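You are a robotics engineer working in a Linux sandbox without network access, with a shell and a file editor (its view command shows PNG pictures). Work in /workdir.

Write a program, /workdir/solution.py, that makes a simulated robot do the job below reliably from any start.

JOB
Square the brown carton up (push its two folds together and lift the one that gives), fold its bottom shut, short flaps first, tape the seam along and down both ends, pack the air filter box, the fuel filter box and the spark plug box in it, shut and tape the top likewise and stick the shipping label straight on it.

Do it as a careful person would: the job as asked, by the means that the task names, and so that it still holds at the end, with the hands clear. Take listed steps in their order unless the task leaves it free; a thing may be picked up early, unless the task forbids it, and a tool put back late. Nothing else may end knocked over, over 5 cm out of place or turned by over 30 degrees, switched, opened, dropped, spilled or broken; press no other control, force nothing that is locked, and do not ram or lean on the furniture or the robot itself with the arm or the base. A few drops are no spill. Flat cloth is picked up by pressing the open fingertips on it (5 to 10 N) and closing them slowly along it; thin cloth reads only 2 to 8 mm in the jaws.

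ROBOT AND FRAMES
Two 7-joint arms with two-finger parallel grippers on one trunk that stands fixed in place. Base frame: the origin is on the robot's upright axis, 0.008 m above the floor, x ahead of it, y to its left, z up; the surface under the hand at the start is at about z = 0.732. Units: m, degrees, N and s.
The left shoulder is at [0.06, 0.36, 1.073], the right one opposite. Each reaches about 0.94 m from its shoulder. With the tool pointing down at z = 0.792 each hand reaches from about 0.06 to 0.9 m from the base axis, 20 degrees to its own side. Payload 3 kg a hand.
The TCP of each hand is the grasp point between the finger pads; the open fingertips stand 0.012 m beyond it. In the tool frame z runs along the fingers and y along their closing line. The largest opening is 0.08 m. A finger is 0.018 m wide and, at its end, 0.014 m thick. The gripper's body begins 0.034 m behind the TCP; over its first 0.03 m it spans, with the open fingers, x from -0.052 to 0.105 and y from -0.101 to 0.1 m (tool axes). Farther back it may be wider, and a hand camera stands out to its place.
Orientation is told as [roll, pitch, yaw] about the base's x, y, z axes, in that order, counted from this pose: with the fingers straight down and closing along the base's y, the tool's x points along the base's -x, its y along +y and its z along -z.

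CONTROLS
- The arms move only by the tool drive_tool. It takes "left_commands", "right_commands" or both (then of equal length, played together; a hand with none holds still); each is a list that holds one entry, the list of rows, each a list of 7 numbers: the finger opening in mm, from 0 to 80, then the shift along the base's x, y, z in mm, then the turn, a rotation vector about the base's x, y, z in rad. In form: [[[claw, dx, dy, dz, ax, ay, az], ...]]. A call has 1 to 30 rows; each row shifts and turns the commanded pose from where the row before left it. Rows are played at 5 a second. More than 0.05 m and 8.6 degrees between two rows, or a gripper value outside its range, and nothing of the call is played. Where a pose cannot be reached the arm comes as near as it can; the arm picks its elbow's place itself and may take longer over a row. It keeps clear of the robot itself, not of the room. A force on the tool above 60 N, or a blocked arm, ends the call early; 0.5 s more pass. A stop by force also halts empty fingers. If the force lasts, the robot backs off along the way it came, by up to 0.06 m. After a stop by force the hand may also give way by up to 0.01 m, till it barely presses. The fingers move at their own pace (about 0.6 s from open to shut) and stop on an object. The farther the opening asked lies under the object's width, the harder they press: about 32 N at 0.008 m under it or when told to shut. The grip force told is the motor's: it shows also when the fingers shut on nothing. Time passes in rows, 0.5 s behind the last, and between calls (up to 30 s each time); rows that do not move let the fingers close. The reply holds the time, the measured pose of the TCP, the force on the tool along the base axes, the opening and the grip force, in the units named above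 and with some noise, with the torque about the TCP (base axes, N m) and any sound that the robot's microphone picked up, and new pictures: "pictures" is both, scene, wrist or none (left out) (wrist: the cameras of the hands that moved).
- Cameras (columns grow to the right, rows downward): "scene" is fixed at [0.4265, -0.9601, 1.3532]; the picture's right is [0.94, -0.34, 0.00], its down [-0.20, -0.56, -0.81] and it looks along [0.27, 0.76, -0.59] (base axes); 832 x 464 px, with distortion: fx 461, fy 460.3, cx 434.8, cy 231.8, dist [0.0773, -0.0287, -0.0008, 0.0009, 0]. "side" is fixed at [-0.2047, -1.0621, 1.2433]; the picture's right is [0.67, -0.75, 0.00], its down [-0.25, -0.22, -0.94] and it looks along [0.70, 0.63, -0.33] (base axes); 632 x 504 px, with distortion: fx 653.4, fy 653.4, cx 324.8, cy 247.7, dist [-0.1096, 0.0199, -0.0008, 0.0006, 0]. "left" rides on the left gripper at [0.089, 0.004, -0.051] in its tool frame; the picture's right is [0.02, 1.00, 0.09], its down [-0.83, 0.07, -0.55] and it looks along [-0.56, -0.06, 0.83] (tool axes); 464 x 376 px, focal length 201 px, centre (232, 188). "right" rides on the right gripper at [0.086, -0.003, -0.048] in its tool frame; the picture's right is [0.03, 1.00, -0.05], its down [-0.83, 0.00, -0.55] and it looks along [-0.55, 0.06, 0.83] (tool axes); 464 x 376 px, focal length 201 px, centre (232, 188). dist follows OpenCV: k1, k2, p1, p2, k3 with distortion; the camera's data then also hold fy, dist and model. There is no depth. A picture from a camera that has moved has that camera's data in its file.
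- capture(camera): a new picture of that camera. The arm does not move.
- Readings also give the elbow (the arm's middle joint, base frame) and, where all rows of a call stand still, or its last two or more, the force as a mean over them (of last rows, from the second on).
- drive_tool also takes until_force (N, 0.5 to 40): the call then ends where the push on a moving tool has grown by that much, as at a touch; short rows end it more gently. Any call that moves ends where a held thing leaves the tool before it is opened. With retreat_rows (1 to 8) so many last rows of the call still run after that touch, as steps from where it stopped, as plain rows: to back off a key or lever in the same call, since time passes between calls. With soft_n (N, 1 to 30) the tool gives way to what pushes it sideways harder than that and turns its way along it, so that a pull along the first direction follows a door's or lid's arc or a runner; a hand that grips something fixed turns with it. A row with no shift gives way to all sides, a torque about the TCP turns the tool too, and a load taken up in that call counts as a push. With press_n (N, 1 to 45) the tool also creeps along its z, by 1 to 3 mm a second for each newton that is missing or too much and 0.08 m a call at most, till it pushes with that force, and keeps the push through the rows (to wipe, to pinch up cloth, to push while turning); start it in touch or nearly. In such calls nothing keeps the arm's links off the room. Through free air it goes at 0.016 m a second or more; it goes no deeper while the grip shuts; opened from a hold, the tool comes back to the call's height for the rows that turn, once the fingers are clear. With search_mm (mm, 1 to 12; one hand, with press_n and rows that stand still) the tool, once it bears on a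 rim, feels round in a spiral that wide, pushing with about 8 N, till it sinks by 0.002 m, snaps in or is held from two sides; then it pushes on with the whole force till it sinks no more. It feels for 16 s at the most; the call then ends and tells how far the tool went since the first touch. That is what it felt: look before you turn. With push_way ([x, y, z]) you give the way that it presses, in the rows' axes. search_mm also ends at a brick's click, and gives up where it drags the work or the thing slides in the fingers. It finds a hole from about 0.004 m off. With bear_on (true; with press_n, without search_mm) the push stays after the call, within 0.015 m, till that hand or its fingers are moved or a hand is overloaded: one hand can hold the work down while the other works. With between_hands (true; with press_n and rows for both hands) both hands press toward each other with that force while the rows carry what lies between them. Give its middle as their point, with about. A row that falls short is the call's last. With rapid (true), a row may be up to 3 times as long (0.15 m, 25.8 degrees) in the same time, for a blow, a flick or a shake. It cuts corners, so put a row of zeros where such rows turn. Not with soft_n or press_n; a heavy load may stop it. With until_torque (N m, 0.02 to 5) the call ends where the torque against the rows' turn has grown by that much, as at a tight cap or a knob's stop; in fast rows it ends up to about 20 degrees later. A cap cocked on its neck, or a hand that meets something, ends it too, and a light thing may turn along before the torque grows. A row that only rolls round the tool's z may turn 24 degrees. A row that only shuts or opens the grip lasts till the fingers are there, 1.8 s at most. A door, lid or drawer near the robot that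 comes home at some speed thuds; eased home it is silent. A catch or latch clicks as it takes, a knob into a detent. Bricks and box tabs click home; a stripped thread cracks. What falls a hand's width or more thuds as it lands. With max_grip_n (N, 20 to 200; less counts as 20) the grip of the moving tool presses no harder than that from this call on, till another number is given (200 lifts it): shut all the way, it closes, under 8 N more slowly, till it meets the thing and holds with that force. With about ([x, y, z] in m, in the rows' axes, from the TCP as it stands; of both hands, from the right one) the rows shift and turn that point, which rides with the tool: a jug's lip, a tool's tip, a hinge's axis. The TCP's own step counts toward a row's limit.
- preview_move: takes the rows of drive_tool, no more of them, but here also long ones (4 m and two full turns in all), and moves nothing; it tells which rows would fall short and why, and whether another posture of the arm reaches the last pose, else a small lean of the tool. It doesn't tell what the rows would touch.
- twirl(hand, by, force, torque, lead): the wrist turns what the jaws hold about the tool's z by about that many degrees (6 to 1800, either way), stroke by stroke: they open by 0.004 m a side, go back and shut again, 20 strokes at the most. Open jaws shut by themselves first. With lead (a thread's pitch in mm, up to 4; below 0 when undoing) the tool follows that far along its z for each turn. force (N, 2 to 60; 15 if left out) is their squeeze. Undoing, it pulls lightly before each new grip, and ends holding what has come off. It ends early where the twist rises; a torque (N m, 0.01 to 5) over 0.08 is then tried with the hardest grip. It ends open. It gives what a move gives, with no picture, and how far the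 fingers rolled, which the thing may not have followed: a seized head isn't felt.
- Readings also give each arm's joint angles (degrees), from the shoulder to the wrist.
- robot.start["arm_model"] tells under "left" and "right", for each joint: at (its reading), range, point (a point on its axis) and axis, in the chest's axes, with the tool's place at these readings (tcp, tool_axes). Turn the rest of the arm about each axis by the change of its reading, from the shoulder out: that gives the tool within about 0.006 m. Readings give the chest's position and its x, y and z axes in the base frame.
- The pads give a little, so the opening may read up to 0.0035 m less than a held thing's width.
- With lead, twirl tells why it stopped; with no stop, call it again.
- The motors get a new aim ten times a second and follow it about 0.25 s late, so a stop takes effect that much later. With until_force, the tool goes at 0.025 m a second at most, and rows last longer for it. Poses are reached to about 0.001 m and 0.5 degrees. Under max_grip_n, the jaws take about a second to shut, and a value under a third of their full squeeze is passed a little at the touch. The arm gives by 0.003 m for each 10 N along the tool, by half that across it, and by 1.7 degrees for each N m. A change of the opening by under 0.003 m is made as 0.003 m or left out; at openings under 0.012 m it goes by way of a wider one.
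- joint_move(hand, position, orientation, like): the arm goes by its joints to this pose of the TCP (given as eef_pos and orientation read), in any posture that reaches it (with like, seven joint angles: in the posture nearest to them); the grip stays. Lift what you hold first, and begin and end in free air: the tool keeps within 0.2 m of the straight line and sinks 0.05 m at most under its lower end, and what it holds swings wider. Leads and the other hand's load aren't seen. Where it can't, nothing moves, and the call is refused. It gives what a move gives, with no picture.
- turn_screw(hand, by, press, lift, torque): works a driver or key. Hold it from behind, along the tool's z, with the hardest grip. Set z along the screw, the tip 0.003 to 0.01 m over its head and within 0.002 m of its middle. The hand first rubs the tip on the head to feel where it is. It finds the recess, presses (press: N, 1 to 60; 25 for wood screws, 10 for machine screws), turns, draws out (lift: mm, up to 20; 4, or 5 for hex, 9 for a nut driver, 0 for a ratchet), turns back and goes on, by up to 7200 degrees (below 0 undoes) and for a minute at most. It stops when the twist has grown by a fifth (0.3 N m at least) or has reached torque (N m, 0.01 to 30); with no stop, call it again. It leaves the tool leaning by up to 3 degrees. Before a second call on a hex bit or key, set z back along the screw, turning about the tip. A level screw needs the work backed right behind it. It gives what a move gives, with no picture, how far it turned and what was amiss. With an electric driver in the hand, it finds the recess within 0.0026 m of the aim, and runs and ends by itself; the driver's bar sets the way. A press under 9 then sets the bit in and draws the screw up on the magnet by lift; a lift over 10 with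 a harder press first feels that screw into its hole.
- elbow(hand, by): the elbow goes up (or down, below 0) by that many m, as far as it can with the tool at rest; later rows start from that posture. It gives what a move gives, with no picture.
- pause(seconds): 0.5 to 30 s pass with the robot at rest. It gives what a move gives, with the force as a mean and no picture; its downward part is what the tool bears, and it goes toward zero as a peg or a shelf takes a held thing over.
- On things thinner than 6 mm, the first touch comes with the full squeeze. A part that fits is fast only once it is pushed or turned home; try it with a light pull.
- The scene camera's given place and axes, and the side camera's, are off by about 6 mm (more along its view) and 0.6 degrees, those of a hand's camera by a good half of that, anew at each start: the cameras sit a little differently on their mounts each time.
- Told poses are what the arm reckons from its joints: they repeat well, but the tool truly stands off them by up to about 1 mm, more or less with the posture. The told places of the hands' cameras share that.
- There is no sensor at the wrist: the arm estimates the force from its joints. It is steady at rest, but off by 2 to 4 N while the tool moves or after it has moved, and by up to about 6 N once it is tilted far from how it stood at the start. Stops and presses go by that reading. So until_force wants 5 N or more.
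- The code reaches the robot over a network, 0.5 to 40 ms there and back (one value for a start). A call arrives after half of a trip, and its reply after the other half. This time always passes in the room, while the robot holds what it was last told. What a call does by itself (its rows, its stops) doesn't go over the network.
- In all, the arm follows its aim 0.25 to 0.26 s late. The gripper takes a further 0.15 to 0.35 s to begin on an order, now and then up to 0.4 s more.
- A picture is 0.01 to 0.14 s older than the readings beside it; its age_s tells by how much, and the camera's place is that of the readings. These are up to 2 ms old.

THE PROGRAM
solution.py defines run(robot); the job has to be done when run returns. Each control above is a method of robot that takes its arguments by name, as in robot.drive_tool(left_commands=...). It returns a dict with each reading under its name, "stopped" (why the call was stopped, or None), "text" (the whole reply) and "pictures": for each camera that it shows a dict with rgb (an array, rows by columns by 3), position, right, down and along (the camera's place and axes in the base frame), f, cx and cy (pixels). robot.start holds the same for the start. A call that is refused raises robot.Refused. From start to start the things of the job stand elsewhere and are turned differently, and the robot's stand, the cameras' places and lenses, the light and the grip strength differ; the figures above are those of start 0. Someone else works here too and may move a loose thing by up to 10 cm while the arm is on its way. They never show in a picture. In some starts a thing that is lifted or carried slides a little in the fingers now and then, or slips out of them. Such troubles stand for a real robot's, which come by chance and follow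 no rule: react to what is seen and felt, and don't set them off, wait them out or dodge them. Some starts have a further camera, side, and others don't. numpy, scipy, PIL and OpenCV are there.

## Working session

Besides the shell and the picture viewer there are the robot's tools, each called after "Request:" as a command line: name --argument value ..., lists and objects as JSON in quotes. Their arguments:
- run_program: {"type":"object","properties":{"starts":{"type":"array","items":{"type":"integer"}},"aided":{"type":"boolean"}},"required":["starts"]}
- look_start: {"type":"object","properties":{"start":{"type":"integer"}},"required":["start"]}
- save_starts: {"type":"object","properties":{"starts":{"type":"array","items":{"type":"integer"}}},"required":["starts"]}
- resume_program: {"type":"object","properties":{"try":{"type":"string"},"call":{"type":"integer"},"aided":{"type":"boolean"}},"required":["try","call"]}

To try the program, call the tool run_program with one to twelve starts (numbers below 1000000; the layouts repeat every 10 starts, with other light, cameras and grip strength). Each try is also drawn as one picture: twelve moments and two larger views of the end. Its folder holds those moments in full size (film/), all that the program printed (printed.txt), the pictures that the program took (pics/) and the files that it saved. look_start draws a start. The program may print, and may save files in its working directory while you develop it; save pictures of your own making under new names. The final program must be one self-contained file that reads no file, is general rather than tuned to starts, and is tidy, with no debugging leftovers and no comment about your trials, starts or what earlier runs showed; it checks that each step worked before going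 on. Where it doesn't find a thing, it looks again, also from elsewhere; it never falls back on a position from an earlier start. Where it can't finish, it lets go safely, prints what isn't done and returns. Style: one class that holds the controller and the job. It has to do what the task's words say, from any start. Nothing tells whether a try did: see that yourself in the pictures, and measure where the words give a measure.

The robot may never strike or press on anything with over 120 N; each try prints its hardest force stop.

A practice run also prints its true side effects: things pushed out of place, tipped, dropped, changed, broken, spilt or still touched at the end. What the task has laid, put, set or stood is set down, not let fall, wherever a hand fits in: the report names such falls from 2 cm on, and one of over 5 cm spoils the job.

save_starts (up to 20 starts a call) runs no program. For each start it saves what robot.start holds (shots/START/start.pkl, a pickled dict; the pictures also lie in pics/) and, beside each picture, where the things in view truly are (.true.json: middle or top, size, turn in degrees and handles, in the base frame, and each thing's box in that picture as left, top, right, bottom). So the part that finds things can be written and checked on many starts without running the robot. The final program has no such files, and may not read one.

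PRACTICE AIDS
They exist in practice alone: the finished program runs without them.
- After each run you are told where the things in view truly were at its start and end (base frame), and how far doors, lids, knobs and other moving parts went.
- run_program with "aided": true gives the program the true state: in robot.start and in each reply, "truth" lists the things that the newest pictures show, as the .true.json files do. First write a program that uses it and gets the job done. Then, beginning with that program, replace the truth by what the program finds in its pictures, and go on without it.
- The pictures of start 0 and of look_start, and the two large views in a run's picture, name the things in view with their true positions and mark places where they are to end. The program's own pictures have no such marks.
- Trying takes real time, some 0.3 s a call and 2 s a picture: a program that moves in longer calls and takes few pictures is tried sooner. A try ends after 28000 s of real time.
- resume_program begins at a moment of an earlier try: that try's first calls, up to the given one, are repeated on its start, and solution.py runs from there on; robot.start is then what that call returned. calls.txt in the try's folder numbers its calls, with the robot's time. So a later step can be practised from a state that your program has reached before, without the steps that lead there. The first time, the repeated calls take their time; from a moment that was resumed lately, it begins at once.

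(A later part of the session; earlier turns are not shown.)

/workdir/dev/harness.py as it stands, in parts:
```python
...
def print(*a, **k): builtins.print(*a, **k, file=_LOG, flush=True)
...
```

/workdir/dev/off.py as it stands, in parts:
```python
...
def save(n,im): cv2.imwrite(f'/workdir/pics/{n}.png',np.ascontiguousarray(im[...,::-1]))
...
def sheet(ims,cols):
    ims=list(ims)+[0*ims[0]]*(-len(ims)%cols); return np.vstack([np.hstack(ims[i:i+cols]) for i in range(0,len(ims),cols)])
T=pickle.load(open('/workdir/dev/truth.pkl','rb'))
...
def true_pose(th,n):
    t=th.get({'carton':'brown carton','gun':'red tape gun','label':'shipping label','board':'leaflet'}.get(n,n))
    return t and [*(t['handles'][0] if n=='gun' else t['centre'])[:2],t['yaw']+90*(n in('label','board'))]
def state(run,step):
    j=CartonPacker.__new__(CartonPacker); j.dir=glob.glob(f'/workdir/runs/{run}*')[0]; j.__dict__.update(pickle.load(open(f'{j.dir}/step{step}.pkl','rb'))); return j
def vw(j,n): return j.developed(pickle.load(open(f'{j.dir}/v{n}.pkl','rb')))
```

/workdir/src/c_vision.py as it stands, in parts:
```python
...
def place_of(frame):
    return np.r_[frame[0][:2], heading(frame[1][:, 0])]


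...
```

```bash
cd /workdir && for d in runs/083* runs/084*; do echo $d $(grep -h "confirm\|^STEP" $d/log.txt | awk '{if ($1=="STEP") printf "|%s ", $2; else printf "%s/%s ", $3, $4}' | sed -E 's/(\|[0-9]+ )+(\|[0-9]+ )/\2/g'); done; cat sm.sh; echo; sed -n '/STEP 22/,$p' runs/084_start27/log.txt | cut -c1-220
```

```text
runs/083_start20 |1
runs/083_start27 |4 0.94/1 |5 0.88/1
runs/083_start28 |4 0.95/2 |5 0.72/1 |6 0.79/1 |7 0.60/1 0.80/1 |8 0.84/0 |10 0.77/4 0.59/2 |11 0.80/2 |15 0.90/4 |16 0.78/1 |21
runs/083_start29 |4 0.82/2 |5 0.78/1 |6 0.81/2 |7 0.81/1 0.95/1 |8 0.85/1 |10 0.89/4 0.65/4 |11 0.93/1 |15 0.91/3 |16 0.84/1 |22
runs/084_start20 |1
runs/084_start24 |4 0.89/4 |5 0.87/1 |6 0.75/1 |7 0.83/1 0.84/1 |8 0.82/1 |10 0.87/4 0.68/1 |11 0.94/1 |15 0.79/3 |16 0.83/1 |22
runs/084_start27 |4 0.96/1 |5 0.83/2 |6 0.77/1 |7 0.84/1 0.83/1 |8 0.87/2 |10 0.97/4 0.66/2 |11 0.97/1 |15 0.88/2 |16 0.81/1 |22
runs/084_start31 |4 0.94/2 |5 0.88/2 |6 0.86/1 |7 0.65/1 0.84/1 |8 0.86/0 |10 0.85/1 0.67/1 |11 0.86/1 |15 0.87/4 |16 0.86/0 |20
runs/084_start32 |4 0.81/3 0.82/3 0.77/3
#!/bin/sh
# short summary of runs: troubles only
cd /workdir; N=${1:-$(ls runs | tail -1 | cut -c1-3)}
for R in runs/${N}*; do echo "== $R $(tail -n 2 $R/printed.txt | cut -c1-200)"; awk '/^STEP/{s=$2; next} /^  \[[0-9]+\] / && !/NOT FOUND/ {next} /heard: snap.\]/{next} /joint_move was refused/{next} {gsub(/  +/," "); gsub(/out of reach, approached as far as the arm can/,"OOR"); print s":"substr($0,1,170)}' $R/log.txt | head -${2:-14}; done

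STEP 22 putting the tape gun back (call 550, t 1219, cpu 25)
  [554] gun v[552, 554] [0.93] [ 0.84  -0.511 47.216] [] true at [-0.1  0.3 28. ] yaw 0.8
  [556] gun v[556] [0.85] [ 0.841 -0.51  47.612] [] true at [-1.9  0.3 28. ] yaw 0.4
  [565] gun v[565] [1.0] [ 0.892 -0.539 68.617] [] true at [-1.9  0.7 28. ] yaw 0.4
  [567] gun v[567] [0.91] [ 0.891 -0.538 68.489] [] true at [-2.1 -0.4 28. ] yaw 0.5
  [577] gun v[577] [0.31, 0.89, 0.16] [ 0.941 -0.519 93.989] [] true at [ 0.3 -0.9 28. ] yaw 1.0
tidy_up: the gun cannot be got at
  [583] gun v[581, 583] [0.92] [ 0.942 -0.52  94.753] [] true at [ 1.4 -0.3 28. ] yaw 0.2
tidy_up: the gun cannot be got at
  [589] gun v[587, 589] [0.92] [ 0.942 -0.521 94.655] [] true at [ 1.6 -0.3 28. ] yaw 0.3
tidy_up: the gun cannot be got at
RuntimeError: the gun cannot be got at
```

```bash
cd /workdir && grep -n "gun" runs/084_start27/log.txt | cut -c1-170 | head -14; cat rp.py; ./rp.py 084_start27 556 577; cat dev/off.py
```

```text
3:  [8] gun v[2, 4, 6, 8] [0.98, 0.17] [ 0.895 -0.534 76.316] [] true at [ 0.5  2.  26. ] yaw 0.7
12:  [34] gun v[28, 30, 32, 34] [0.99] [ 0.892 -0.534 76.344] [] true at [ 0.8 -0.9 28. ] yaw 0.7
23:  [55] gun v[53, 55] [0.91] [ 0.893 -0.533 76.585] [] true at [ 0.  -0.5 28. ] yaw 0.4
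24:  [57] gun v[57] [0.84] [ 0.892 -0.534 77.008] [] true at [ 1.1 -0.8 28. ] yaw -0.0
25:  [67] gun v[67] [0.97] [ 0.836 -0.504 48.475] [] true at [-1.5 -0.9 28. ] yaw 0.5
58:  [229] gun v[227, 229] [0.93] [ 0.836 -0.507 48.053] [] true at [ 0.6  0.5 28. ] yaw 0.9
59:  [231] gun v[231] [0.94] [ 0.836 -0.505 48.294] [] true at [-1.2 -0.4 28. ] yaw 0.7
61:fetch_gun: the right hand fell short of its aim
62:  [244] gun v[244] [0.96] [ 0.839 -0.505 48.17 ] [] true at [-1.8 -0.2 28. ] yaw -0.2
63:  [248] gun v[246, 248] [0.95] [ 0.838 -0.506 47.854] [] true at [ 0.3  0.2 28. ] yaw 0.1
64:  [250] gun v[250] [0.95] [ 0.838 -0.505 48.149] [] true at [-0.2 -0.6 28. ] yaw -0.1
68:  [290] gun v[290] [0.93] [ 0.841 -0.507 47.735] [] true at [-2.   0.3 28. ] yaw 0.3
114:  [463] gun v[461, 463] [0.95] [ 0.839 -0.509 47.488] [] true at [ 0.7  0.5 28. ] yaw 0.5
115:  [465] gun v[465] [0.92] [ 0.839 -0.507 48.056] [] true at [-1.3 -0.5 28. ] yaw -0.1
#!/usr/bin/env python3
# rp.py RUN a b : replies of calls a..b
import sys,glob,pickle,numpy as np
np.set_printoptions(precision=3,suppress=True,linewidth=200)
f=open(glob.glob(f'/workdir/runs/{sys.argv[1]}*')[0]+'/replies.pkl','rb'); a,b=map(int,sys.argv[2:4]); last={}
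while True:
    try: n,c,r=pickle.load(f)
    except EOFError: break
    if isinstance(r,str) or 'left_eef_pos' not in r: continue
    if a<=n<=b and c!='capture':
        print(n,c[:5],*[f"{h[0].upper()}{np.array(r[h+'_eef_pos'])}{np.round(r[h+'_orientation']).astype(int)} F{np.round(r[h+'_ft_force']).astype(int)} g{r[h+'_finger_gap']*1000:.1f}/{r[h+'_grasp_force']:.0f}"+(f" q{np.round(r[h+'_joint angles']).astype(int)}" if len(sys.argv)>4 else '') for h in('left','right') if n==a or np.abs(np.r_[r[h+'_eef_pos'],r[h+'_finger_gap']]-np.r_[last[h+'_eef_pos'],last[h+'_finger_gap']]).max()>0.0008],(r['stopped'] or '')[:50],*[l for l in r['text'].splitlines() if 'heard' in l])
    last=r
557 drive R[ 0.861 -0.488  0.797][  0 -30  48] F[ 0 -1  2] g59.7/0 
558 drive R[ 0.861 -0.487  0.767][  0 -30  48] F[-1 -1  2] g59.7/0 
559 drive R[ 0.861 -0.487  0.767][  0 -30  48] F[-1 -1  1] g22.0/50 
560 drive R[ 0.861 -0.487  0.79 ][  0 -30  48] F[ 0 -1 -3] g22.0/50 
561 drive R[ 0.898 -0.505  0.828][-27 -27  90] F[ 0  1 -3] g22.0/50 
562 drive R[ 0.899 -0.505  0.797][-27 -27  90] F[ 0 -1 -2] g22.0/50 
563 drive R[ 0.899 -0.505  0.797][-27 -27  90] F[1 0 0] g60.0/0 
564 drive R[ 0.887 -0.515  0.889][-27 -27  90] F[-2 -1  1] g80.0/0 
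566 joint R[ 0.903 -0.511  0.856][-24  -7  72] F[1 0 1] g80.0/0 
568 drive R[ 0.903 -0.509  0.797][-24  -7  72] F[1 0 2] g48.1/0 
569 drive R[ 0.902 -0.51   0.767][-24  -7  72] F[ 0 -1  1] g48.1/0 
570 drive R[ 0.903 -0.51   0.774][-24  -8  72] F[ 1 -1 10] g22.0/50 
571 drive R[ 0.902 -0.51   0.792][-24  -7  72] F[-1 -1 -4] g22.0/49 
572 drive R[ 0.903 -0.51   0.858][-24  -7  72] F[ 0 -1 -2] g22.0/50 
573 drive R[ 0.899 -0.505  0.829][-24  -7  80] F[-1  0 -2] g22.0/50 
574 drive R[ 0.899 -0.505  0.798][-24  -7  80] F[-1 -1 -2] g22.0/50 
575 drive R[ 0.899 -0.505  0.797][-24  -7  80] F[0 0 1] g48.1/0 
576 drive R[ 0.888 -0.505  0.888][-24  -7  80] F[1 0 1] g80.0/0 
import glob,pickle,json,sys,time,types
exec(''.join(open(f).read() for f in sorted(glob.glob('/workdir/src/*.py'))))
np.set_printoptions(precision=3,suppress=True,linewidth=170)
def save(n,im): cv2.imwrite(f'/workdir/pics/{n}.png',np.ascontiguousarray(im[...,::-1]))
def packer(s=0): return CartonPacker(types.SimpleNamespace(start=pickle.load(open(f'/workdir/shots/{s}/start.pkl','rb'))))
def draw(view,boxes,colour,im=None,k=2):
    im=cv2.resize(view['rgb'],None,fx=k,fy=k,interpolation=cv2.INTER_CUBIC) if im is None else im
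    for b in boxes:
        for a,c in EDGES:
            P=b[0]+np.array([a,c])*b[2]@b[1].T
            if ((P-view['camera'][0])@view['camera'][1][:,2]).min()>0.01:
                p=((project(view,P)+0.5)*k-0.5).round().astype(int); cv2.line(im,p[0].tolist(),p[1].tolist(),(255,0,255),1)
    if colour:
        for p in outline_matches(view,boxes,colour,3)[2]: cv2.circle(im,((p+0.5)*k-0.5).round().astype(int).tolist(),1,(0,255,0),-1)
    return im
def sheet(ims,cols):
    ims=list(ims)+[0*ims[0]]*(-len(ims)%cols); return np.vstack([np.hstack(ims[i:i+cols]) for i in range(0,len(ims),cols)])
T=pickle.load(open('/workdir/dev/truth.pkl','rb'))
def old_views(s):
    j=packer(s); V=[]
    for h in HANDS:
        p0=j.robot.start['pictures'][h]; j.mount[h]=within(inverse(j.pose(h)),(p0['position'],aim(p0['along'],p0['right'])))
        p=pickle.load(open(f'/workdir/runs/003_start{s}/{h[0]}.pkl','rb')); told=(p['position'],aim(p['along'],p['right']))
        V.append(j.developed(dict(p,hand=h,told=told,tool=within(told,inverse(j.mount[h])),gap=0.08,other=np.radians([-60,-20,0,90,0,90,0]))))
    j.table=T[s]['brown carton']['foot_top_z'][0]
    return j,V
def true_pose(th,n):
    t=th.get({'carton':'brown carton','gun':'red tape gun','label':'shipping label','board':'leaflet'}.get(n,n))
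    return t and [*(t['handles'][0] if n=='gun' else t['centre'])[:2],t['yaw']+90*(n in('label','board'))]
def state(run,step):
    j=CartonPacker.__new__(CartonPacker); j.dir=glob.glob(f'/workdir/runs/{run}*')[0]; j.__dict__.update(pickle.load(open(f'{j.dir}/step{step}.pkl','rb'))); return j
def vw(j,n): return j.developed(pickle.load(open(f'{j.dir}/v{n}.pkl','rb')))
```

```bash
cd /workdir && cat > /tmp/a.py <<'EOF'
exec(open('dev/off.py').read())
j=state('084_start27',22)
save('a',sheet([vw(j,n)['rgb'] for n in (55,556,565,567,577,583)],3))
print(j.homes['gun'][0],place_of(j.homes['gun']), j.table_edges, place_of(j.frames['board']))
for s in range(10): print(s,np.round(true_pose(T[s],'gun'),3), np.round(np.linalg.norm(np.array(true_pose(T[s],'gun')[:2])-SHOULDER['right'][:2]),3))
EOF
python3 /tmp/a.py; ./rp.py 084_start27 232 243 q; sed -n 60p runs/084_start27/log.txt; grep -n "^GUN_\|^def corners" -A1 src/c_vision.py | cut -c1-200
```

```text
[ 0.892 -0.534  0.738] [ 0.892 -0.534 77.008] [(array([0.985, 0.174, 0.   ]), np.float64(0.532)), (array([ 0.174, -0.985,  0.   ]), np.float64(-0.492)), (array([-0.174,  0.985,  0.   ]), np.float64(-0.9440000000000001))] [ 1.029 -0.052  9.57 ]
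0 [ 0.708 -0.922 58.   ] 0.858
1 [ 0.588 -0.763 14.   ] 0.664
232 drive L[ 0.742 -0.195  1.029][ 13 -34 -64] F[1 0 0] g80.0/0 q[ 40  52  -1  60   5  33 -24] R[ 0.857 -0.482  0.797][ 0 -8 48] F[1 0 2] g64.0/0 q[-10  70   0  47   8  58 -62] 
233 drive R[ 0.857 -0.482  0.767][ 0 -8 48] F[0 0 3] g60.0/0 q[-10  75   0  44   8  58 -62] 
234 drive R[ 0.857 -0.483  0.767][ 0 -8 48] F[2 0 2] g22.0/49 q[-10  75   0  44   8  58 -62] 
235 drive R[ 0.856 -0.483  0.791][ 0 -8 48] F[-1  0 -3] g22.0/50 q[-10  70   0  48   8  58 -62] 
236 joint L[0.45  0.42  1.039][0 0 0] F[ 2 -1  0] g80.0/0 q[ -7 -25  -2 149  -1  56  -8] 
237 drive R[ 0.884 -0.101  1.057][ 50  32 -34] F[-1 -2 -4] g22.0/50 q[ 4 70 16 26 41 70 48] 
238 drive L[0.45 0.42 1.1 ][0 0 0] F[2 0 1] g80.0/0 q[ -7 -28  -2 143  -1  66  -8] 
239 drive R[ 0.879 -0.134  1.099][ 50  32 -34] F[ 0 -1 -4] g22.0/50 q[-1 61 20 36 39 70 47] 
240 drive R[ 0.858 -0.483  0.796][ 0 -8 48] F[ 0  0 -3] g22.0/50 q[-12  70   5  48   3  58 -60] 
241 drive R[ 0.858 -0.483  0.767][ 0 -8 48] F[ 0  0 -1] g22.0/50 q[-12  75   5  43   3  58 -61] 
242 drive R[ 0.857 -0.482  0.766][ 0 -8 48] F[ 1 -1  1] g60.0/0 q[-12  75   5  44   3  57 -61] 
243 drive R[ 0.854 -0.485  0.856][ 0 -8 48] F[0 0 1] g80.0/0 q[-13  63   5  52   3  61 -60] 
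   [237] drive_tool F5  ['right hand out of reach, approached as far as the arm can: row 22 (row 22: the arm is stretched; short by 0.021 m and 7.0 degrees)']
49:GUN_HANDLE = block((0.126, 0.0215, 0.028), 0.005, base=GUN_HEIGHT - 0.014)
50:GUN_RED_PARTS = [GUN_HANDLE, *drum(GUN_ROLL + 0.0232 * Z, 0.0377, 0.0002)]
51:GUN_TAPE = [*drum(GUN_ROLL, 0.054, 0.024), *drum(GUN_ROLLER, ROLLER_RADIUS, 0.024, 4),
52-            (np.array([0.2017, 0.009, GUN_HEIGHT]), turn(Z, -63), np.array([0.05, 0.0003, 0.024]))]
53:GUN_BODY = [GUN_HANDLE, block((0.09, 0.05, 0.058), 0.205, -0.02),
54-            *[(GUN_ROLL, turn(Z, a), np.array([0.056, 0.023, GUN_HEIGHT])) for a in range(0, 180, 45)]]
55:GUN_ON_EDGE = np.array([0, GUN_HEIGHT, 0.042]), turn(X, 90)
56-LABEL_SHEET, HANGING_LABEL = block(LABEL + 0.0002 * Z), block((0.08, LABEL[1], 0.1), -0.017, base=-0.1)
--
125:def corners(box):
126-    return box[0] + CORNERS * box[2] @ box[1].TTraceback (most recent call last):
  File "/tmp/a.py", line 5, in <module>
    for s in range(10): print(s,np.round(true_pose(T[s],'gun'),3), np.round(np.linalg.norm(np.array(true_pose(T[s],'gun')[:2])-SHOULDER['right'][:2]),3))
                                ~~~~~~~~^^^^^^^^^^^^^^^^^^^^^^^^^
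    return _wrapfunc(a, 'round', decimals=decimals, out=out)
    return _wrapit(obj, method, *args, **kwds)
    result = getattr(arr, method)(*args, **kwds)
TypeError: unsupported operand type(s) for *: 'NoneType' and 'float'
```

View /workdir/pics/a.png

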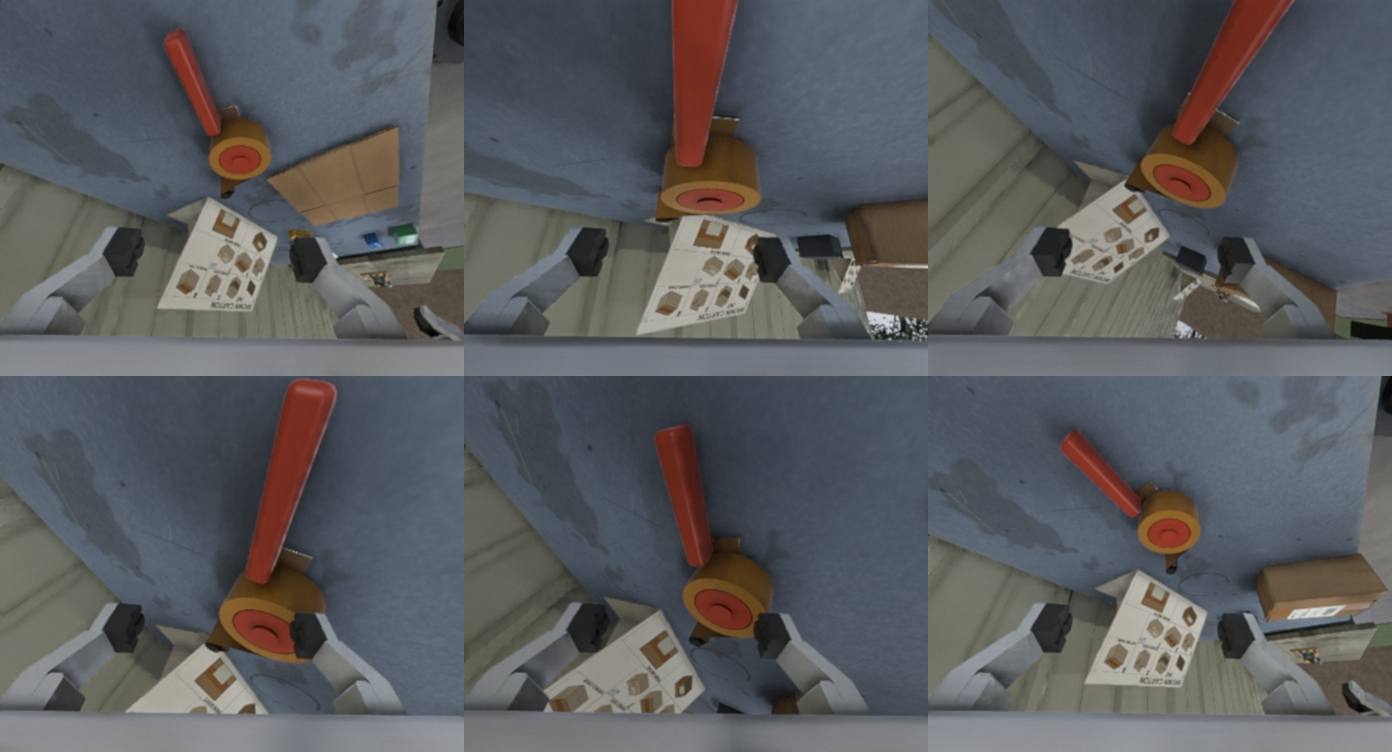

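```bash
cd /workdir && sed -n '/STEP 12/,/STEP 13/p' runs/084_start24/log.txt | cut -c1-200; echo; sed -n '/STEP 9/,/STEP 10/p;/STEP 17/,$p' runs/084_start31/log.txt | cut -c1-200 | grep -v "gun v"; echo; sed -n '/STEP 1 /,/STEP 2 /p;/STEP 14/,/STEP 15/p' runs/084_start27/log.txt | cut -c1-160
```

```text
STEP 12 packing the spark plug box (call 317, t 686, cpu 18)
  [321] spark  v[319, 321] [0.87] [  0.753   0.312 -91.255] [0.97 0.  ] true at [ 0.1 -0.3 12.8] yaw -0.7 scale 0.976 tilt 0
  [324] spark  v[324] [1.0] [  0.754   0.312 -91.416] [0.98 0.  ] true at [ 0.2 -0.7 12.8] yaw -0.6 scale 0.976 tilt 0
pack: the fingers met something over the spark plug box
  [333] spark  v[331, 333] [0.39, 0.99, 0.0] [  0.787   0.363 -89.727] [0.97 0.  ] true at [-0.3 -0.6 12.8] yaw -0.3 scale 0.976 tilt 0
   [333] joint_move was refused: it found no way there; nothing moved
  [335] spark  v[335] [1.0] [  0.787   0.363 -89.792] [ 0.98 -0.  ] true at [-0.2 -0.9 12.8] yaw -0.2 scale 0.976 tilt 0
  [343] grip v[343] [0.6, 0.4, 0.38] [-2.   0.   8.6] -2.0
  [343] carton v[343] [0.93] [ 0.656 -0.013 -8.103] [ 91.8 -55.   -2.  -53.7  -1.6] true th 88.2 at [ 1.6  1.7 51.7] yaw -0.0 tilt 0.1 flaps [-52, 0, -51, 0]
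  [345] release spa 27.5 gap 26.8 F 10
  [349] spark  v[349] [0.5, 0.55, 0.31] NOT FOUND
  [353] spark  v[351, 353] [0.39, 0.4, 0.0] NOT FOUND
  [361] spark  v[355, 357, 359, 361] [0.65, 0.65, 0.5] [ 0.614 -0.009 80.776] [ 0.98 -0.  ] true at [ 1.5 -0.9 14. ] yaw 0.2 scale 0.976 tilt 0
STEP 13 packing the air filter box (call 361, t 767, cpu 21)

STEP 9 taping the bottom (call 219, t 506, cpu 18)
  [238] carton v[236, 238] [0.9] [ 0.649 -0.127 -6.211] [88.1 53.9 88.  51.7 90. ] true th 87.9 at [  0.8   0.6 125.2] yaw 0.0 tilt 0.0 flaps [53, 92, 53, 91]
  [240] grip v[240] [0.85, 0.84, 0.84] [-1.3  0.   0.9] -26.3
fetch_gun: the gun has slid in the fingers
  [265] carton v[263, 265] [0.9] [ 0.649 -0.127 -6.339] [87.9 53.7 87.1 51.  90. ] true th 87.9 at [  0.5   0.9 125.2] yaw 0.2 tilt 0.0 flaps [53, 92, 53, 91]
  [267] grip v[267] [0.89, 0.89, 0.13] [-1.3  0.   1.1] -22.1
fetch_gun: the gun has slid in the fingers
  [292] carton v[290, 292] [0.9] [ 0.649 -0.127 -6.285] [88.1 54.  86.7 53.4 90. ] true th 87.9 at [  0.6   0.7 125.2] yaw 0.1 tilt 0.0 flaps [53, 92, 53, 91]
  [294] grip v[294] [0.92, 0.91, 0.92] [ 0.   0.  -0.3] -3.6
   [314] drive_tool F17  ['heard: snap']
  [329] carton v[327, 329] [0.58, 0.92] [ 0.677 -0.12  14.15 ] [87.6 90.6 90.  90.7 90. ] true th 87.8 at [  0.4  -0.2 125.2] yaw 0.1 tilt 0.0 flaps [90, 92, 90, 91]
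STEP 10 turning the carton over (call 329, t 714, cpu 21)
STEP 17 taping the top (call 472, t 1060, cpu 27)
  [491] carton v[489, 491] [0.89] [  0.65   -0.124 -10.522] [92.1 54.5 90.6 53.9 90. ] true th 87.9 at [ 0.8  0.  51.1] yaw -0.1 tilt 0.0 flaps [53, 93, 53, 89]
  [493] grip v[493] [0.91, 0.91, 0.91] [ 0.4  0.  -0.2] -3.8
   [513] drive_tool F16  ['heard: snap']
  [528] carton v[526, 528] [0.63, 0.88] [ 0.678 -0.12   6.649] [91.8 92.5 90.  92.2 90. ] true th 87.9 at [ 0.7 -0.2 51.1] yaw -0.0 tilt 0.0 flaps [90, 93, 90, 90]
STEP 18 making way to the label (call 528, t 1175, cpu 29)
  [533] feeder v[531, 533] [1.0] [ 0.918 -0.122 -7.388] [] true at [ 0.4  0.4 74.2] yaw 0.4
  [533] drag car to [0.7   0.055 4.149]
  [535] carton v[535] [0.93] [ 0.679 -0.12   6.831] [92.3 92.5 90.  83.5 90. ] true th 87.9 at [ 0.   0.  51.1] yaw -0.2 tilt 0.0 flaps [90, 93, 90, 90]
   [540] drive_tool F5  ['right hand out of reach, approached as far as the arm can: row 11 (row 11: the arm would meet the other arm; short by 0.009 m and 0.0 degrees)']
clear_feeder: the right hand fell short of its aim
   [543] drive_tool F4  ['right hand out of reach, approached as far as the arm can: row 1 (row 1: the arm would meet the other arm; short by 0.037 m and 0.0 degrees)']
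clear_feeder: the right hand fell short of its aim
  [552] feeder v[550, 552] [1.0] [ 0.918 -0.122 -7.3  ] [] true at [ 0.1  0.2 74.2] yaw 0.3
  [552] drag car to [0.701 0.055 4.331]
  [554] carton v[554] [0.14, 0.93] [ 0.689 -0.041  5.611] [91.9 84.4 90.  80.6 90. ] true th 87.9 at [-0.3 -0.3 51.2] yaw -0.0 tilt 0.0 flaps [90, 93, 90, 90]
  [554] drag car to [0.704 0.066 8.111]
  [557] carton v[557] [0.94] [ 0.688 -0.041  5.762] [92.  82.8 90.  81.7 90. ] true th 87.9 at [ 0.2 -0.1 51.2] yaw -0.2 tilt 0.0 flaps [90, 93, 90, 90]
  [565] carton v[565] [0.93] [0.704 0.067 8.028] [92.1 82.9 90.  81.9 90. ] true th 87.9 at [ 0.  -0.2 51.1] yaw -0.0 tilt 0.0 flaps [90, 93, 90, 90]
STEP 19 peeling the label off (call 565, t 1250, cpu 30)
  [567] feeder v[567] [1.0] [ 0.919 -0.122 -7.265] [] true at [-0.6  0.4 74.2] yaw 0.3
  [570] feeder v[570] [1.0] [ 0.919 -0.122 -7.41 ] [] true at [-1.2 -0.5 74.2] yaw 0.4
STEP 20 sticking it on (call 574, t 1266, cpu 30)
  [580] carton v[580] [0.94] [0.704 0.067 7.762] [92.  85.  90.  84.4 90. ] true th 87.9 at [ 0.2 -0.4 51.2] yaw 0.3 tilt 0.0 flaps [90, 93, 90, 90]
   [587] drive_tool F8  ['right hand out of reach, approached as far as the arm can: row 2 (row 2: the arm would meet the other arm; short by 0.003 m and 0.0 degrees)']
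stick_label: the right hand fell short of its aim
stick_label: the label has left the fingers
stick_label: the label has left the fingers
RuntimeError: the label has left the fingers

STEP 1 making room (call 34, t 63, cpu 9)
  [38] air fi v[36, 38] [0.98] [   0.591    0.196 -115.61 ] [1.06 0.  ] true at [ 0.6  0.6 21. ] yaw -0.4 scale 1.064 tilt 0
  [41] air fi v[41] [0.97] [   0.591    0.194 -115.678] [1.06 0.  ] true at [-0.5 -0.7 21. ] yaw -0.3 scale 1.064 tilt 0
  [48] release air 58.5 gap 55.9 F 10
  [51] air fi v[51] [1.0] [  0.541   0.312 -85.8  ] [1.06 0.  ] true at [-0.5 -0.4 21. ] yaw -0.2 scale 1.064 tilt 0
  [55] gun v[53, 55] [0.91] [ 0.893 -0.533 76.585] [] true at [ 0.  -0.5 28. ] yaw 0.4
  [57] gun v[57] [0.84] [ 0.892 -0.534 77.008] [] true at [ 1.1 -0.8 28. ] yaw -0.0
  [67] gun v[67] [0.97] [ 0.836 -0.504 48.475] [] true at [-1.5 -0.9 28. ] yaw 0.5
  [71] spark  v[69, 71] [0.86] [  0.894   0.14  -48.58 ] [ 1.06 -0.  ] true at [-0.4 -0.3 14. ] yaw 0.6 scale 1.071 tilt 0
  [71] drag spa to [  0.86   0.12 -48.58]
  [74] spark  v[74] [1.0] [  0.896   0.139 -47.93 ] [ 1.07 -0.  ] true at [-1.6 -0.8 14. ] yaw -0.1 scale 1.071 tilt 0
  [83] spark  v[83] [1.0] [  0.869   0.128 -31.083] [ 1.07 -0.  ] true at [-1.2  0.7 14. ] yaw 0.1 scale 1.071 tilt 0
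  [85] spark  v[85] [0.96] [  0.869   0.127 -30.725] [ 1.07 -0.  ] true at [-1.8  1.5 14. ] yaw -0.3 scale 1.071 tilt 0
  [93] release spa 29.9 gap 29.1 F 13
  [96] spark  v[96] [0.94] [  0.73    0.337 -30.892] [ 1.07 -0.  ] true at [ 0.   1.3 14. ] yaw -0.1 scale 1.071 tilt 0
STEP 2 drawing the carton near (call 96, t 166, cpu 13)
STEP 14 packing the fuel filter box (call 384, t 829, cpu 21)
  [388] fuel f v[386, 388] [1.0] [  0.64    0.331 -72.574] [ 1.05 -0.  ] true at [-0.7 -0.2 21. ] yaw 0.6 scale 1.071 tilt 0
  [391] fuel f v[391] [1.0] [  0.641   0.331 -72.071] [ 1.06 -0.  ] true at [-1.4 -0.8 21. ] yaw 0.1 scale 1.071 tilt 0
  [397] release fue 44.5 gap 42.2 F 9
  [400] fuel f v[400] [1.0] [  0.709   0.359 -72.485] [1.06 0.  ] true at [-1.  -0.7 21. ] yaw 0.5 scale 1.071 tilt 0
  [402] fuel f v[402] [1.0] [  0.709   0.36  -72.728] [1.06 0.  ] true at [-0.7 -0.6 21. ] yaw 0.7 scale 1.071 tilt 0
   [405] drive_tool F4 stopped in row 3 (left hand): the held thing left the tool; the commanded pose is now the measured one ['heard: crack']
pack: it slipped out of the fingers
  [413] fuel f v[411, 413] [0.95] [  0.709   0.359 -71.188] [1.06 0.  ] true at [-0.2 -0.7 21. ] yaw -0.8 scale 1.071 tilt 0
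  [416] fuel f v[416] [1.0] [  0.709   0.359 -72.235] [1.06 0.  ] true at [-0.6 -1.3 21. ] yaw 0.2 scale 1.071 tilt 0
  [423] grip v[423] [1.0, 0.9, 0.95] [1.3 0.  3.3] -2.3
  [423] carton v[423] [0.86] [ 0.66  -0.013 -9.692] [ 93.1 -56.1  -0.3 -49.9  -1.2] true th 87.5 at [-1.9  0.  51.7] yaw 0.4 tilt 0.0 flaps [-51, -2, -51, 0]
  [425] release fue 44.5 gap 41.0 F 3
  [429] fuel f v[429] [0.98] [ 0.664 -0.015 80.138] [1.06 0.  ] true at [ 0.5  0.5 17.6] yaw -0.1 scale 1.071 tilt 0
STEP 15 folding the short top flaps (call 429, t 903, cpu 22)
```

```bash
cd /workdir && ./rp.py 084_start31 223 234; ./rp.py 084_start31 312 326; for d in runs/083* runs/084*; do echo $d; awk '/^STEP (9|17) /{f=1} /^STEP (10|18) /{f=0} f && /carton v/' $d/log.txt | cut -c1-80; done
```

```text
224 joint R[ 0.635 -0.846  1.012][ -3 -23  66] F[ 2  1 -2] g79.8/0 
226 joint R[ 0.618 -0.757  0.864][ 0 -8 15] F[ 1  0 -1] g79.8/0 
228 drive R[ 0.619 -0.755  0.804][ 0 -8 14] F[1 0 0] g59.7/0 
229 drive R[ 0.62  -0.754  0.774][ 0 -8 14] F[0 0 0] g59.7/0 
230 drive R[ 0.62  -0.754  0.774][ 0 -8 14] F[0 1 0] g22.0/22 
231 drive R[ 0.619 -0.755  0.799][ 0 -8 14] F[ 1  0 -6] g22.0/22 
232 joint L[0.45 0.42 1.04][0 0 0] F[0 0 0] g79.8/0 
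233 drive R[ 0.873 -0.286  1.11 ][ 39  55 -63] F[ 3 -1 -9] g22.0/22 
234 drive R[ 0.852 -0.148  1.196][ -37   80 -132] F[  6  -2 -10] g22.0/22 
312 drive L[ 0.696 -0.082  0.937][ 0 26 84] F[ 1  0 17] g80.0/1 R[ 0.409 -0.102  1.069][ 80  40 -22] F[-1  0 -8] g23.5/22  heard: rip
313 drive R[ 0.413 -0.102  1.069][ 80  40 -22] F[ 0 -1 -9] g24.1/22 
314 drive R[ 0.417 -0.102  1.069][ 80  40 -22] F[-2  1 -7] g24.4/22  heard: snap
315 drive L[ 0.7   -0.079  0.935][ 0 26 84] F[12  0 10] g77.4/0 R[ 0.421 -0.103  1.042][ 81  37 -21] F[-6 -1  8] g22.0/22 
316 drive L[ 0.697 -0.08   0.935][ 0 26 84] F[ 2  3 13] g77.7/0 R[ 0.437 -0.105  1.072][ 70  58 -29] F[  4   0 -11] g22.3/21 
317 drive L[0.676 0.122 0.997][ 0 26 84] F[ 0  0 -2] g79.8/0 
318 drive R[ 0.437 -0.105  1.185][ 70  58 -29] F[  6   0 -10] g22.3/22 
319 drive R[ 0.639 -0.644  0.947][ 16 -15  -4] F[ 2  1 -6] g22.0/22 
320 drive R[ 0.62  -0.758  0.906][  0 -12  14] F[ 1  1 -3] g22.0/22 
321 drive R[ 0.619 -0.757  0.805][  0 -11  14] F[ 0  0 -2] g22.0/22 
322 drive R[ 0.619 -0.757  0.776][  0 -12  14] F[ 2  0 -2] g22.0/22 stopped in row 8 (right hand): the force on the to
323 drive R[ 0.619 -0.757  0.776][  0 -12  14] F[2 0 0] g60.0/0 
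324 drive R[ 0.614 -0.758  0.864][  0 -12  14] F[ 1  0 -2] g80.0/0 
326 joint L[ 0.557 -0.109  1.021][ -1 -24  -3] F[ 0  0 -1] g79.8/0 
runs/083_start20
runs/083_start27
runs/083_start28
  [251] carton v[249, 251] [0.9] [  0.634  -0.09  -12.289] [87.3 54.2 88.7 53.2 
  [284] carton v[282, 284] [0.89] [  0.636  -0.09  -11.554] [87.7 87.6 90.  88.8
  [444] carton v[442, 444] [0.9] [  0.649  -0.059 -17.97 ] [92.1 54.2 89.5 54.3 
  [477] carton v[475, 477] [0.89] [  0.651  -0.059 -18.039] [92.4 89.2 90.  88.2
runs/083_start29
  [260] carton v[258, 260] [0.87] [ 0.661 -0.089 -5.974] [88.  53.7 89.1 52.1 90
  [295] carton v[293, 295] [0.81] [ 0.662 -0.09  -5.556] [87.9 90.5 90.  89.8 90
  [454] carton v[452, 454] [0.88] [  0.659  -0.084 -11.745] [91.9 54.1 89.  54.2
  [487] carton v[485, 487] [0.81] [  0.66   -0.084 -11.643] [93.2 92.1 90.  91.4
runs/084_start20
runs/084_start24
  [232] carton v[230, 232] [0.86] [ 0.658 -0.012 -7.937] [88.8 54.1 88.9 52.6 90
  [268] carton v[266, 268] [0.85] [ 0.66  -0.013 -8.138] [89.  88.6 90.  89.5 90
  [448] carton v[446, 448] [0.87] [ 0.659 -0.01  -8.541] [91.2 54.  90.7 53.3 90
  [483] carton v[481, 483] [0.8, 0.78] [ 0.66  -0.011 -9.178] [93.4 92.5 90.  89
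runs/084_start27
  [260] carton v[258, 260] [0.85] [ 0.66  -0.018 -6.297] [87.4 54.7 89.4 53.6 90
  [294] carton v[292, 294] [0.83] [ 0.662 -0.016 -5.077] [86.7 87.9 90.  89.5 89
  [475] carton v[473, 475] [0.85] [  0.664  -0.012 -12.397] [92.5 55.4 90.3 54.2
  [508] carton v[506, 508] [0.87] [  0.666  -0.011 -11.293] [91.6 89.4 90.  90.9
runs/084_start31
  [238] carton v[236, 238] [0.9] [ 0.649 -0.127 -6.211] [88.1 53.9 88.  51.7 90.
  [265] carton v[263, 265] [0.9] [ 0.649 -0.127 -6.339] [87.9 53.7 87.1 51.  90.
  [292] carton v[290, 292] [0.9] [ 0.649 -0.127 -6.285] [88.1 54.  86.7 53.4 90.
  [329] carton v[327, 329] [0.58, 0.92] [ 0.677 -0.12  14.15 ] [87.6 90.6 90.  9
  [491] carton v[489, 491] [0.89] [  0.65   -0.124 -10.522] [92.1 54.5 90.6 53.9
  [528] carton v[526, 528] [0.63, 0.88] [ 0.678 -0.12   6.649] [91.8 92.5 90.  9
runs/084_start32
```

```bash
cd /workdir && cat > /tmp/a.py <<'EOF'
exec(open('dev/off.py').read())
j=state('084_start31',18)
k=state('084_start24',13)
save('a',sheet([vw(j,n)['rgb'] for n in (294,327,329,526,528)]+[vw(k,349)['rgb']],3))
EOF
python3 /tmp/a.py; cat dev/rl.py; python3 dev/rl.py 084_start31 9 296 317; python3 dev/rl.py 084_start31 17 505 517
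```

```text
# rl.py RUN STEP a b : roller track from replies (uses state after the step for the carton, and the logged grip)
exec(open('/workdir/dev/off.py').read())
import re
run,step,a,b=sys.argv[1],*map(int,sys.argv[2:5]); j=state(run,step); log=open(j.dir+'/log.txt').read().split('\n')
for l in log:
    m=re.match(r'  \[(\d+)\] (grip|carton) v\[.*?\] \[.*?\] \[(.*?)\] (\S*)',l)
    if m and int(m[1])<a:
        v=np.array(m[3].split(),float)
        if m[2]=='grip': g=gun_grip(); grip=g[0]+v/1000,turn(Y,float(m[4]))@g[1]
        else: F=level_frame(*v,j.table+j.middle+LID)
f=open(j.dir+'/replies.pkl','rb')
while True:
    n,c,r=pickle.load(f)
    if n>b: break
    if n>=a and c=='drive_tool':
        j.reading=r; gun=within(inverse(F),within(j.pose('right'),inverse(grip)))
        print(n,((gun[0]+gun[1]@GUN_ROLLER)*1000).round(1),round(np.degrees(np.arctan2(-gun[1][2,0],gun[1][0,0]))),(j.force('right')@F[1]).round(),(j.force('left')@F[1]).round(),round(j.gap('right')*1000,1),*[l for l in r['text'].splitlines() if 'heard' in l])
296 [149.9  12.1  75.5] 96 [ 4. -0. -8.] [0. 1. 1.] 22.0
297 [149.7  12.2  75.8] 96 [ 4. -0. -9.] [-1.  1. 22.] 22.0
298 [146.6  -0.3 -43.1] 96 [ 6. -0. -8.] [-1.  1. 22.] 22.0
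299 [122.6  -1.2 -44.9] 94 [ 12.   0. -10.] [-2.  1. 23.] 22.3 heard: rip
300 [102.4   0.2  15. ] 96 [ 5. -0. -8.] [-2.  1. 23.] 22.0 heard: rip, rip
301 [96.7 -0.3 13.1] 96 [ 6. -0.  0.] [-1.  0. 22.] 22.0 heard: rip
302 [15.2 -0.7 12.9] 96 [ 7. -1. -1.] [-1.  1. 22.] 22.0 heard: rip, rip, rip
303 [14.8 -0.8 12.9] 97 [ 7. -1. -0.] [-0. -1.  0.] 22.0
304 [-49.2  -2.6  10.7] 39 [ 7. -0. -2.] [-0. -0.  0.] 22.0 heard: rip, rip, rip
306 [-49.3  -2.5  10.8] 39 [ 6. -1. -2.] [ 0.  0. -1.] 22.0
307 [-49.6  -2.9  10.7] 39 [ 6. -1. -3.] [-4.  1. 16.] 22.0
308 [-137.4   -2.5   -4.8] 40 [ 6. -1. -9.] [-2.  0. 16.] 22.0 heard: rip, rip
309 [-123.1   -2.7  -12.3] 41 [ 2. -0. -8.] [-1. -0. 17.] 22.0
310 [-117.6   -2.4  -12.6] 41 [ 2. -0. -9.] [ 0. -0. 17.] 22.6
311 [-113.4   -2.5  -13.5] 41 [ 0. -1. -9.] [ 1. -0. 17.] 23.2
312 [-109.2   -2.5  -12.8] 41 [-1. -0. -8.] [ 1. -0. 17.] 23.5 heard: rip
313 [-104.9   -1.8  -13. ] 41 [ 0. -1. -9.] [ 1. -0. 17.] 24.1
314 [-101.3   -1.4  -12.8] 41 [-2.  0. -7.] [ 2. -1. 16.] 24.4 heard: snap
315 [-89.5  -2.3 -33.2] 38 [-6. -2.  8.] [12.  2. 10.] 22.0
316 [-138.4   -2.8  -43.4] 60 [  4.  -0. -11.] [ 1.  3. 13.] 22.3
317 [-139.3   -2.8  -44.1] 60 [  5.  -1. -10.] [-0. -0. -2.] 22.3
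505 [-49.2  -1.1  10.3] 39 [ 6. -0. -2.] [ 0. -1. -1.] 22.0
506 [-49.6  -1.2  10.2] 39 [ 7. -1. -3.] [-6.  1. 18.] 22.0
507 [-136.4   -0.1   -4.6] 40 [ 5.  0. -9.] [-3. -0. 18.] 22.0 heard: rip, rip
508 [-122.5    0.4  -12.6] 41 [ 1. -0. -9.] [ 0. -1. 17.] 22.0
509 [-117.2    0.6  -13.1] 41 [  1.  -0. -10.] [ 1. -1. 16.] 22.6
510 [-112.6    0.5  -13.5] 41 [-0.  0. -9.] [ 1. -1. 16.] 23.2
511 [-108.6    0.4  -13. ] 41 [ -1.  -0. -10.] [ 1. -2. 16.] 23.8 heard: rip
512 [-104.6    0.6  -13.4] 41 [-1.  1. -9.] [ 1. -1. 16.] 24.1
513 [-101.5    0.6  -13.6] 42 [-3.  0. -8.] [ 2. -2. 16.] 24.4 heard: snap
514 [-92.2   2.8 -32.7] 39 [-12.  -1.  13.] [13.  4. 13.] 22.0
515 [-138.6    0.3  -43.4] 60 [  6.  -0. -11.] [ 3.  4. 16.] 22.3
516 [-138.3    0.4  -43.1] 60 [  5.  -1. -10.] [-0. -0. -0.] 22.3
517 [-138.    -0.2   64.6] 60 [  6.   0. -10.] [0. 0. 0.] 22.3
```

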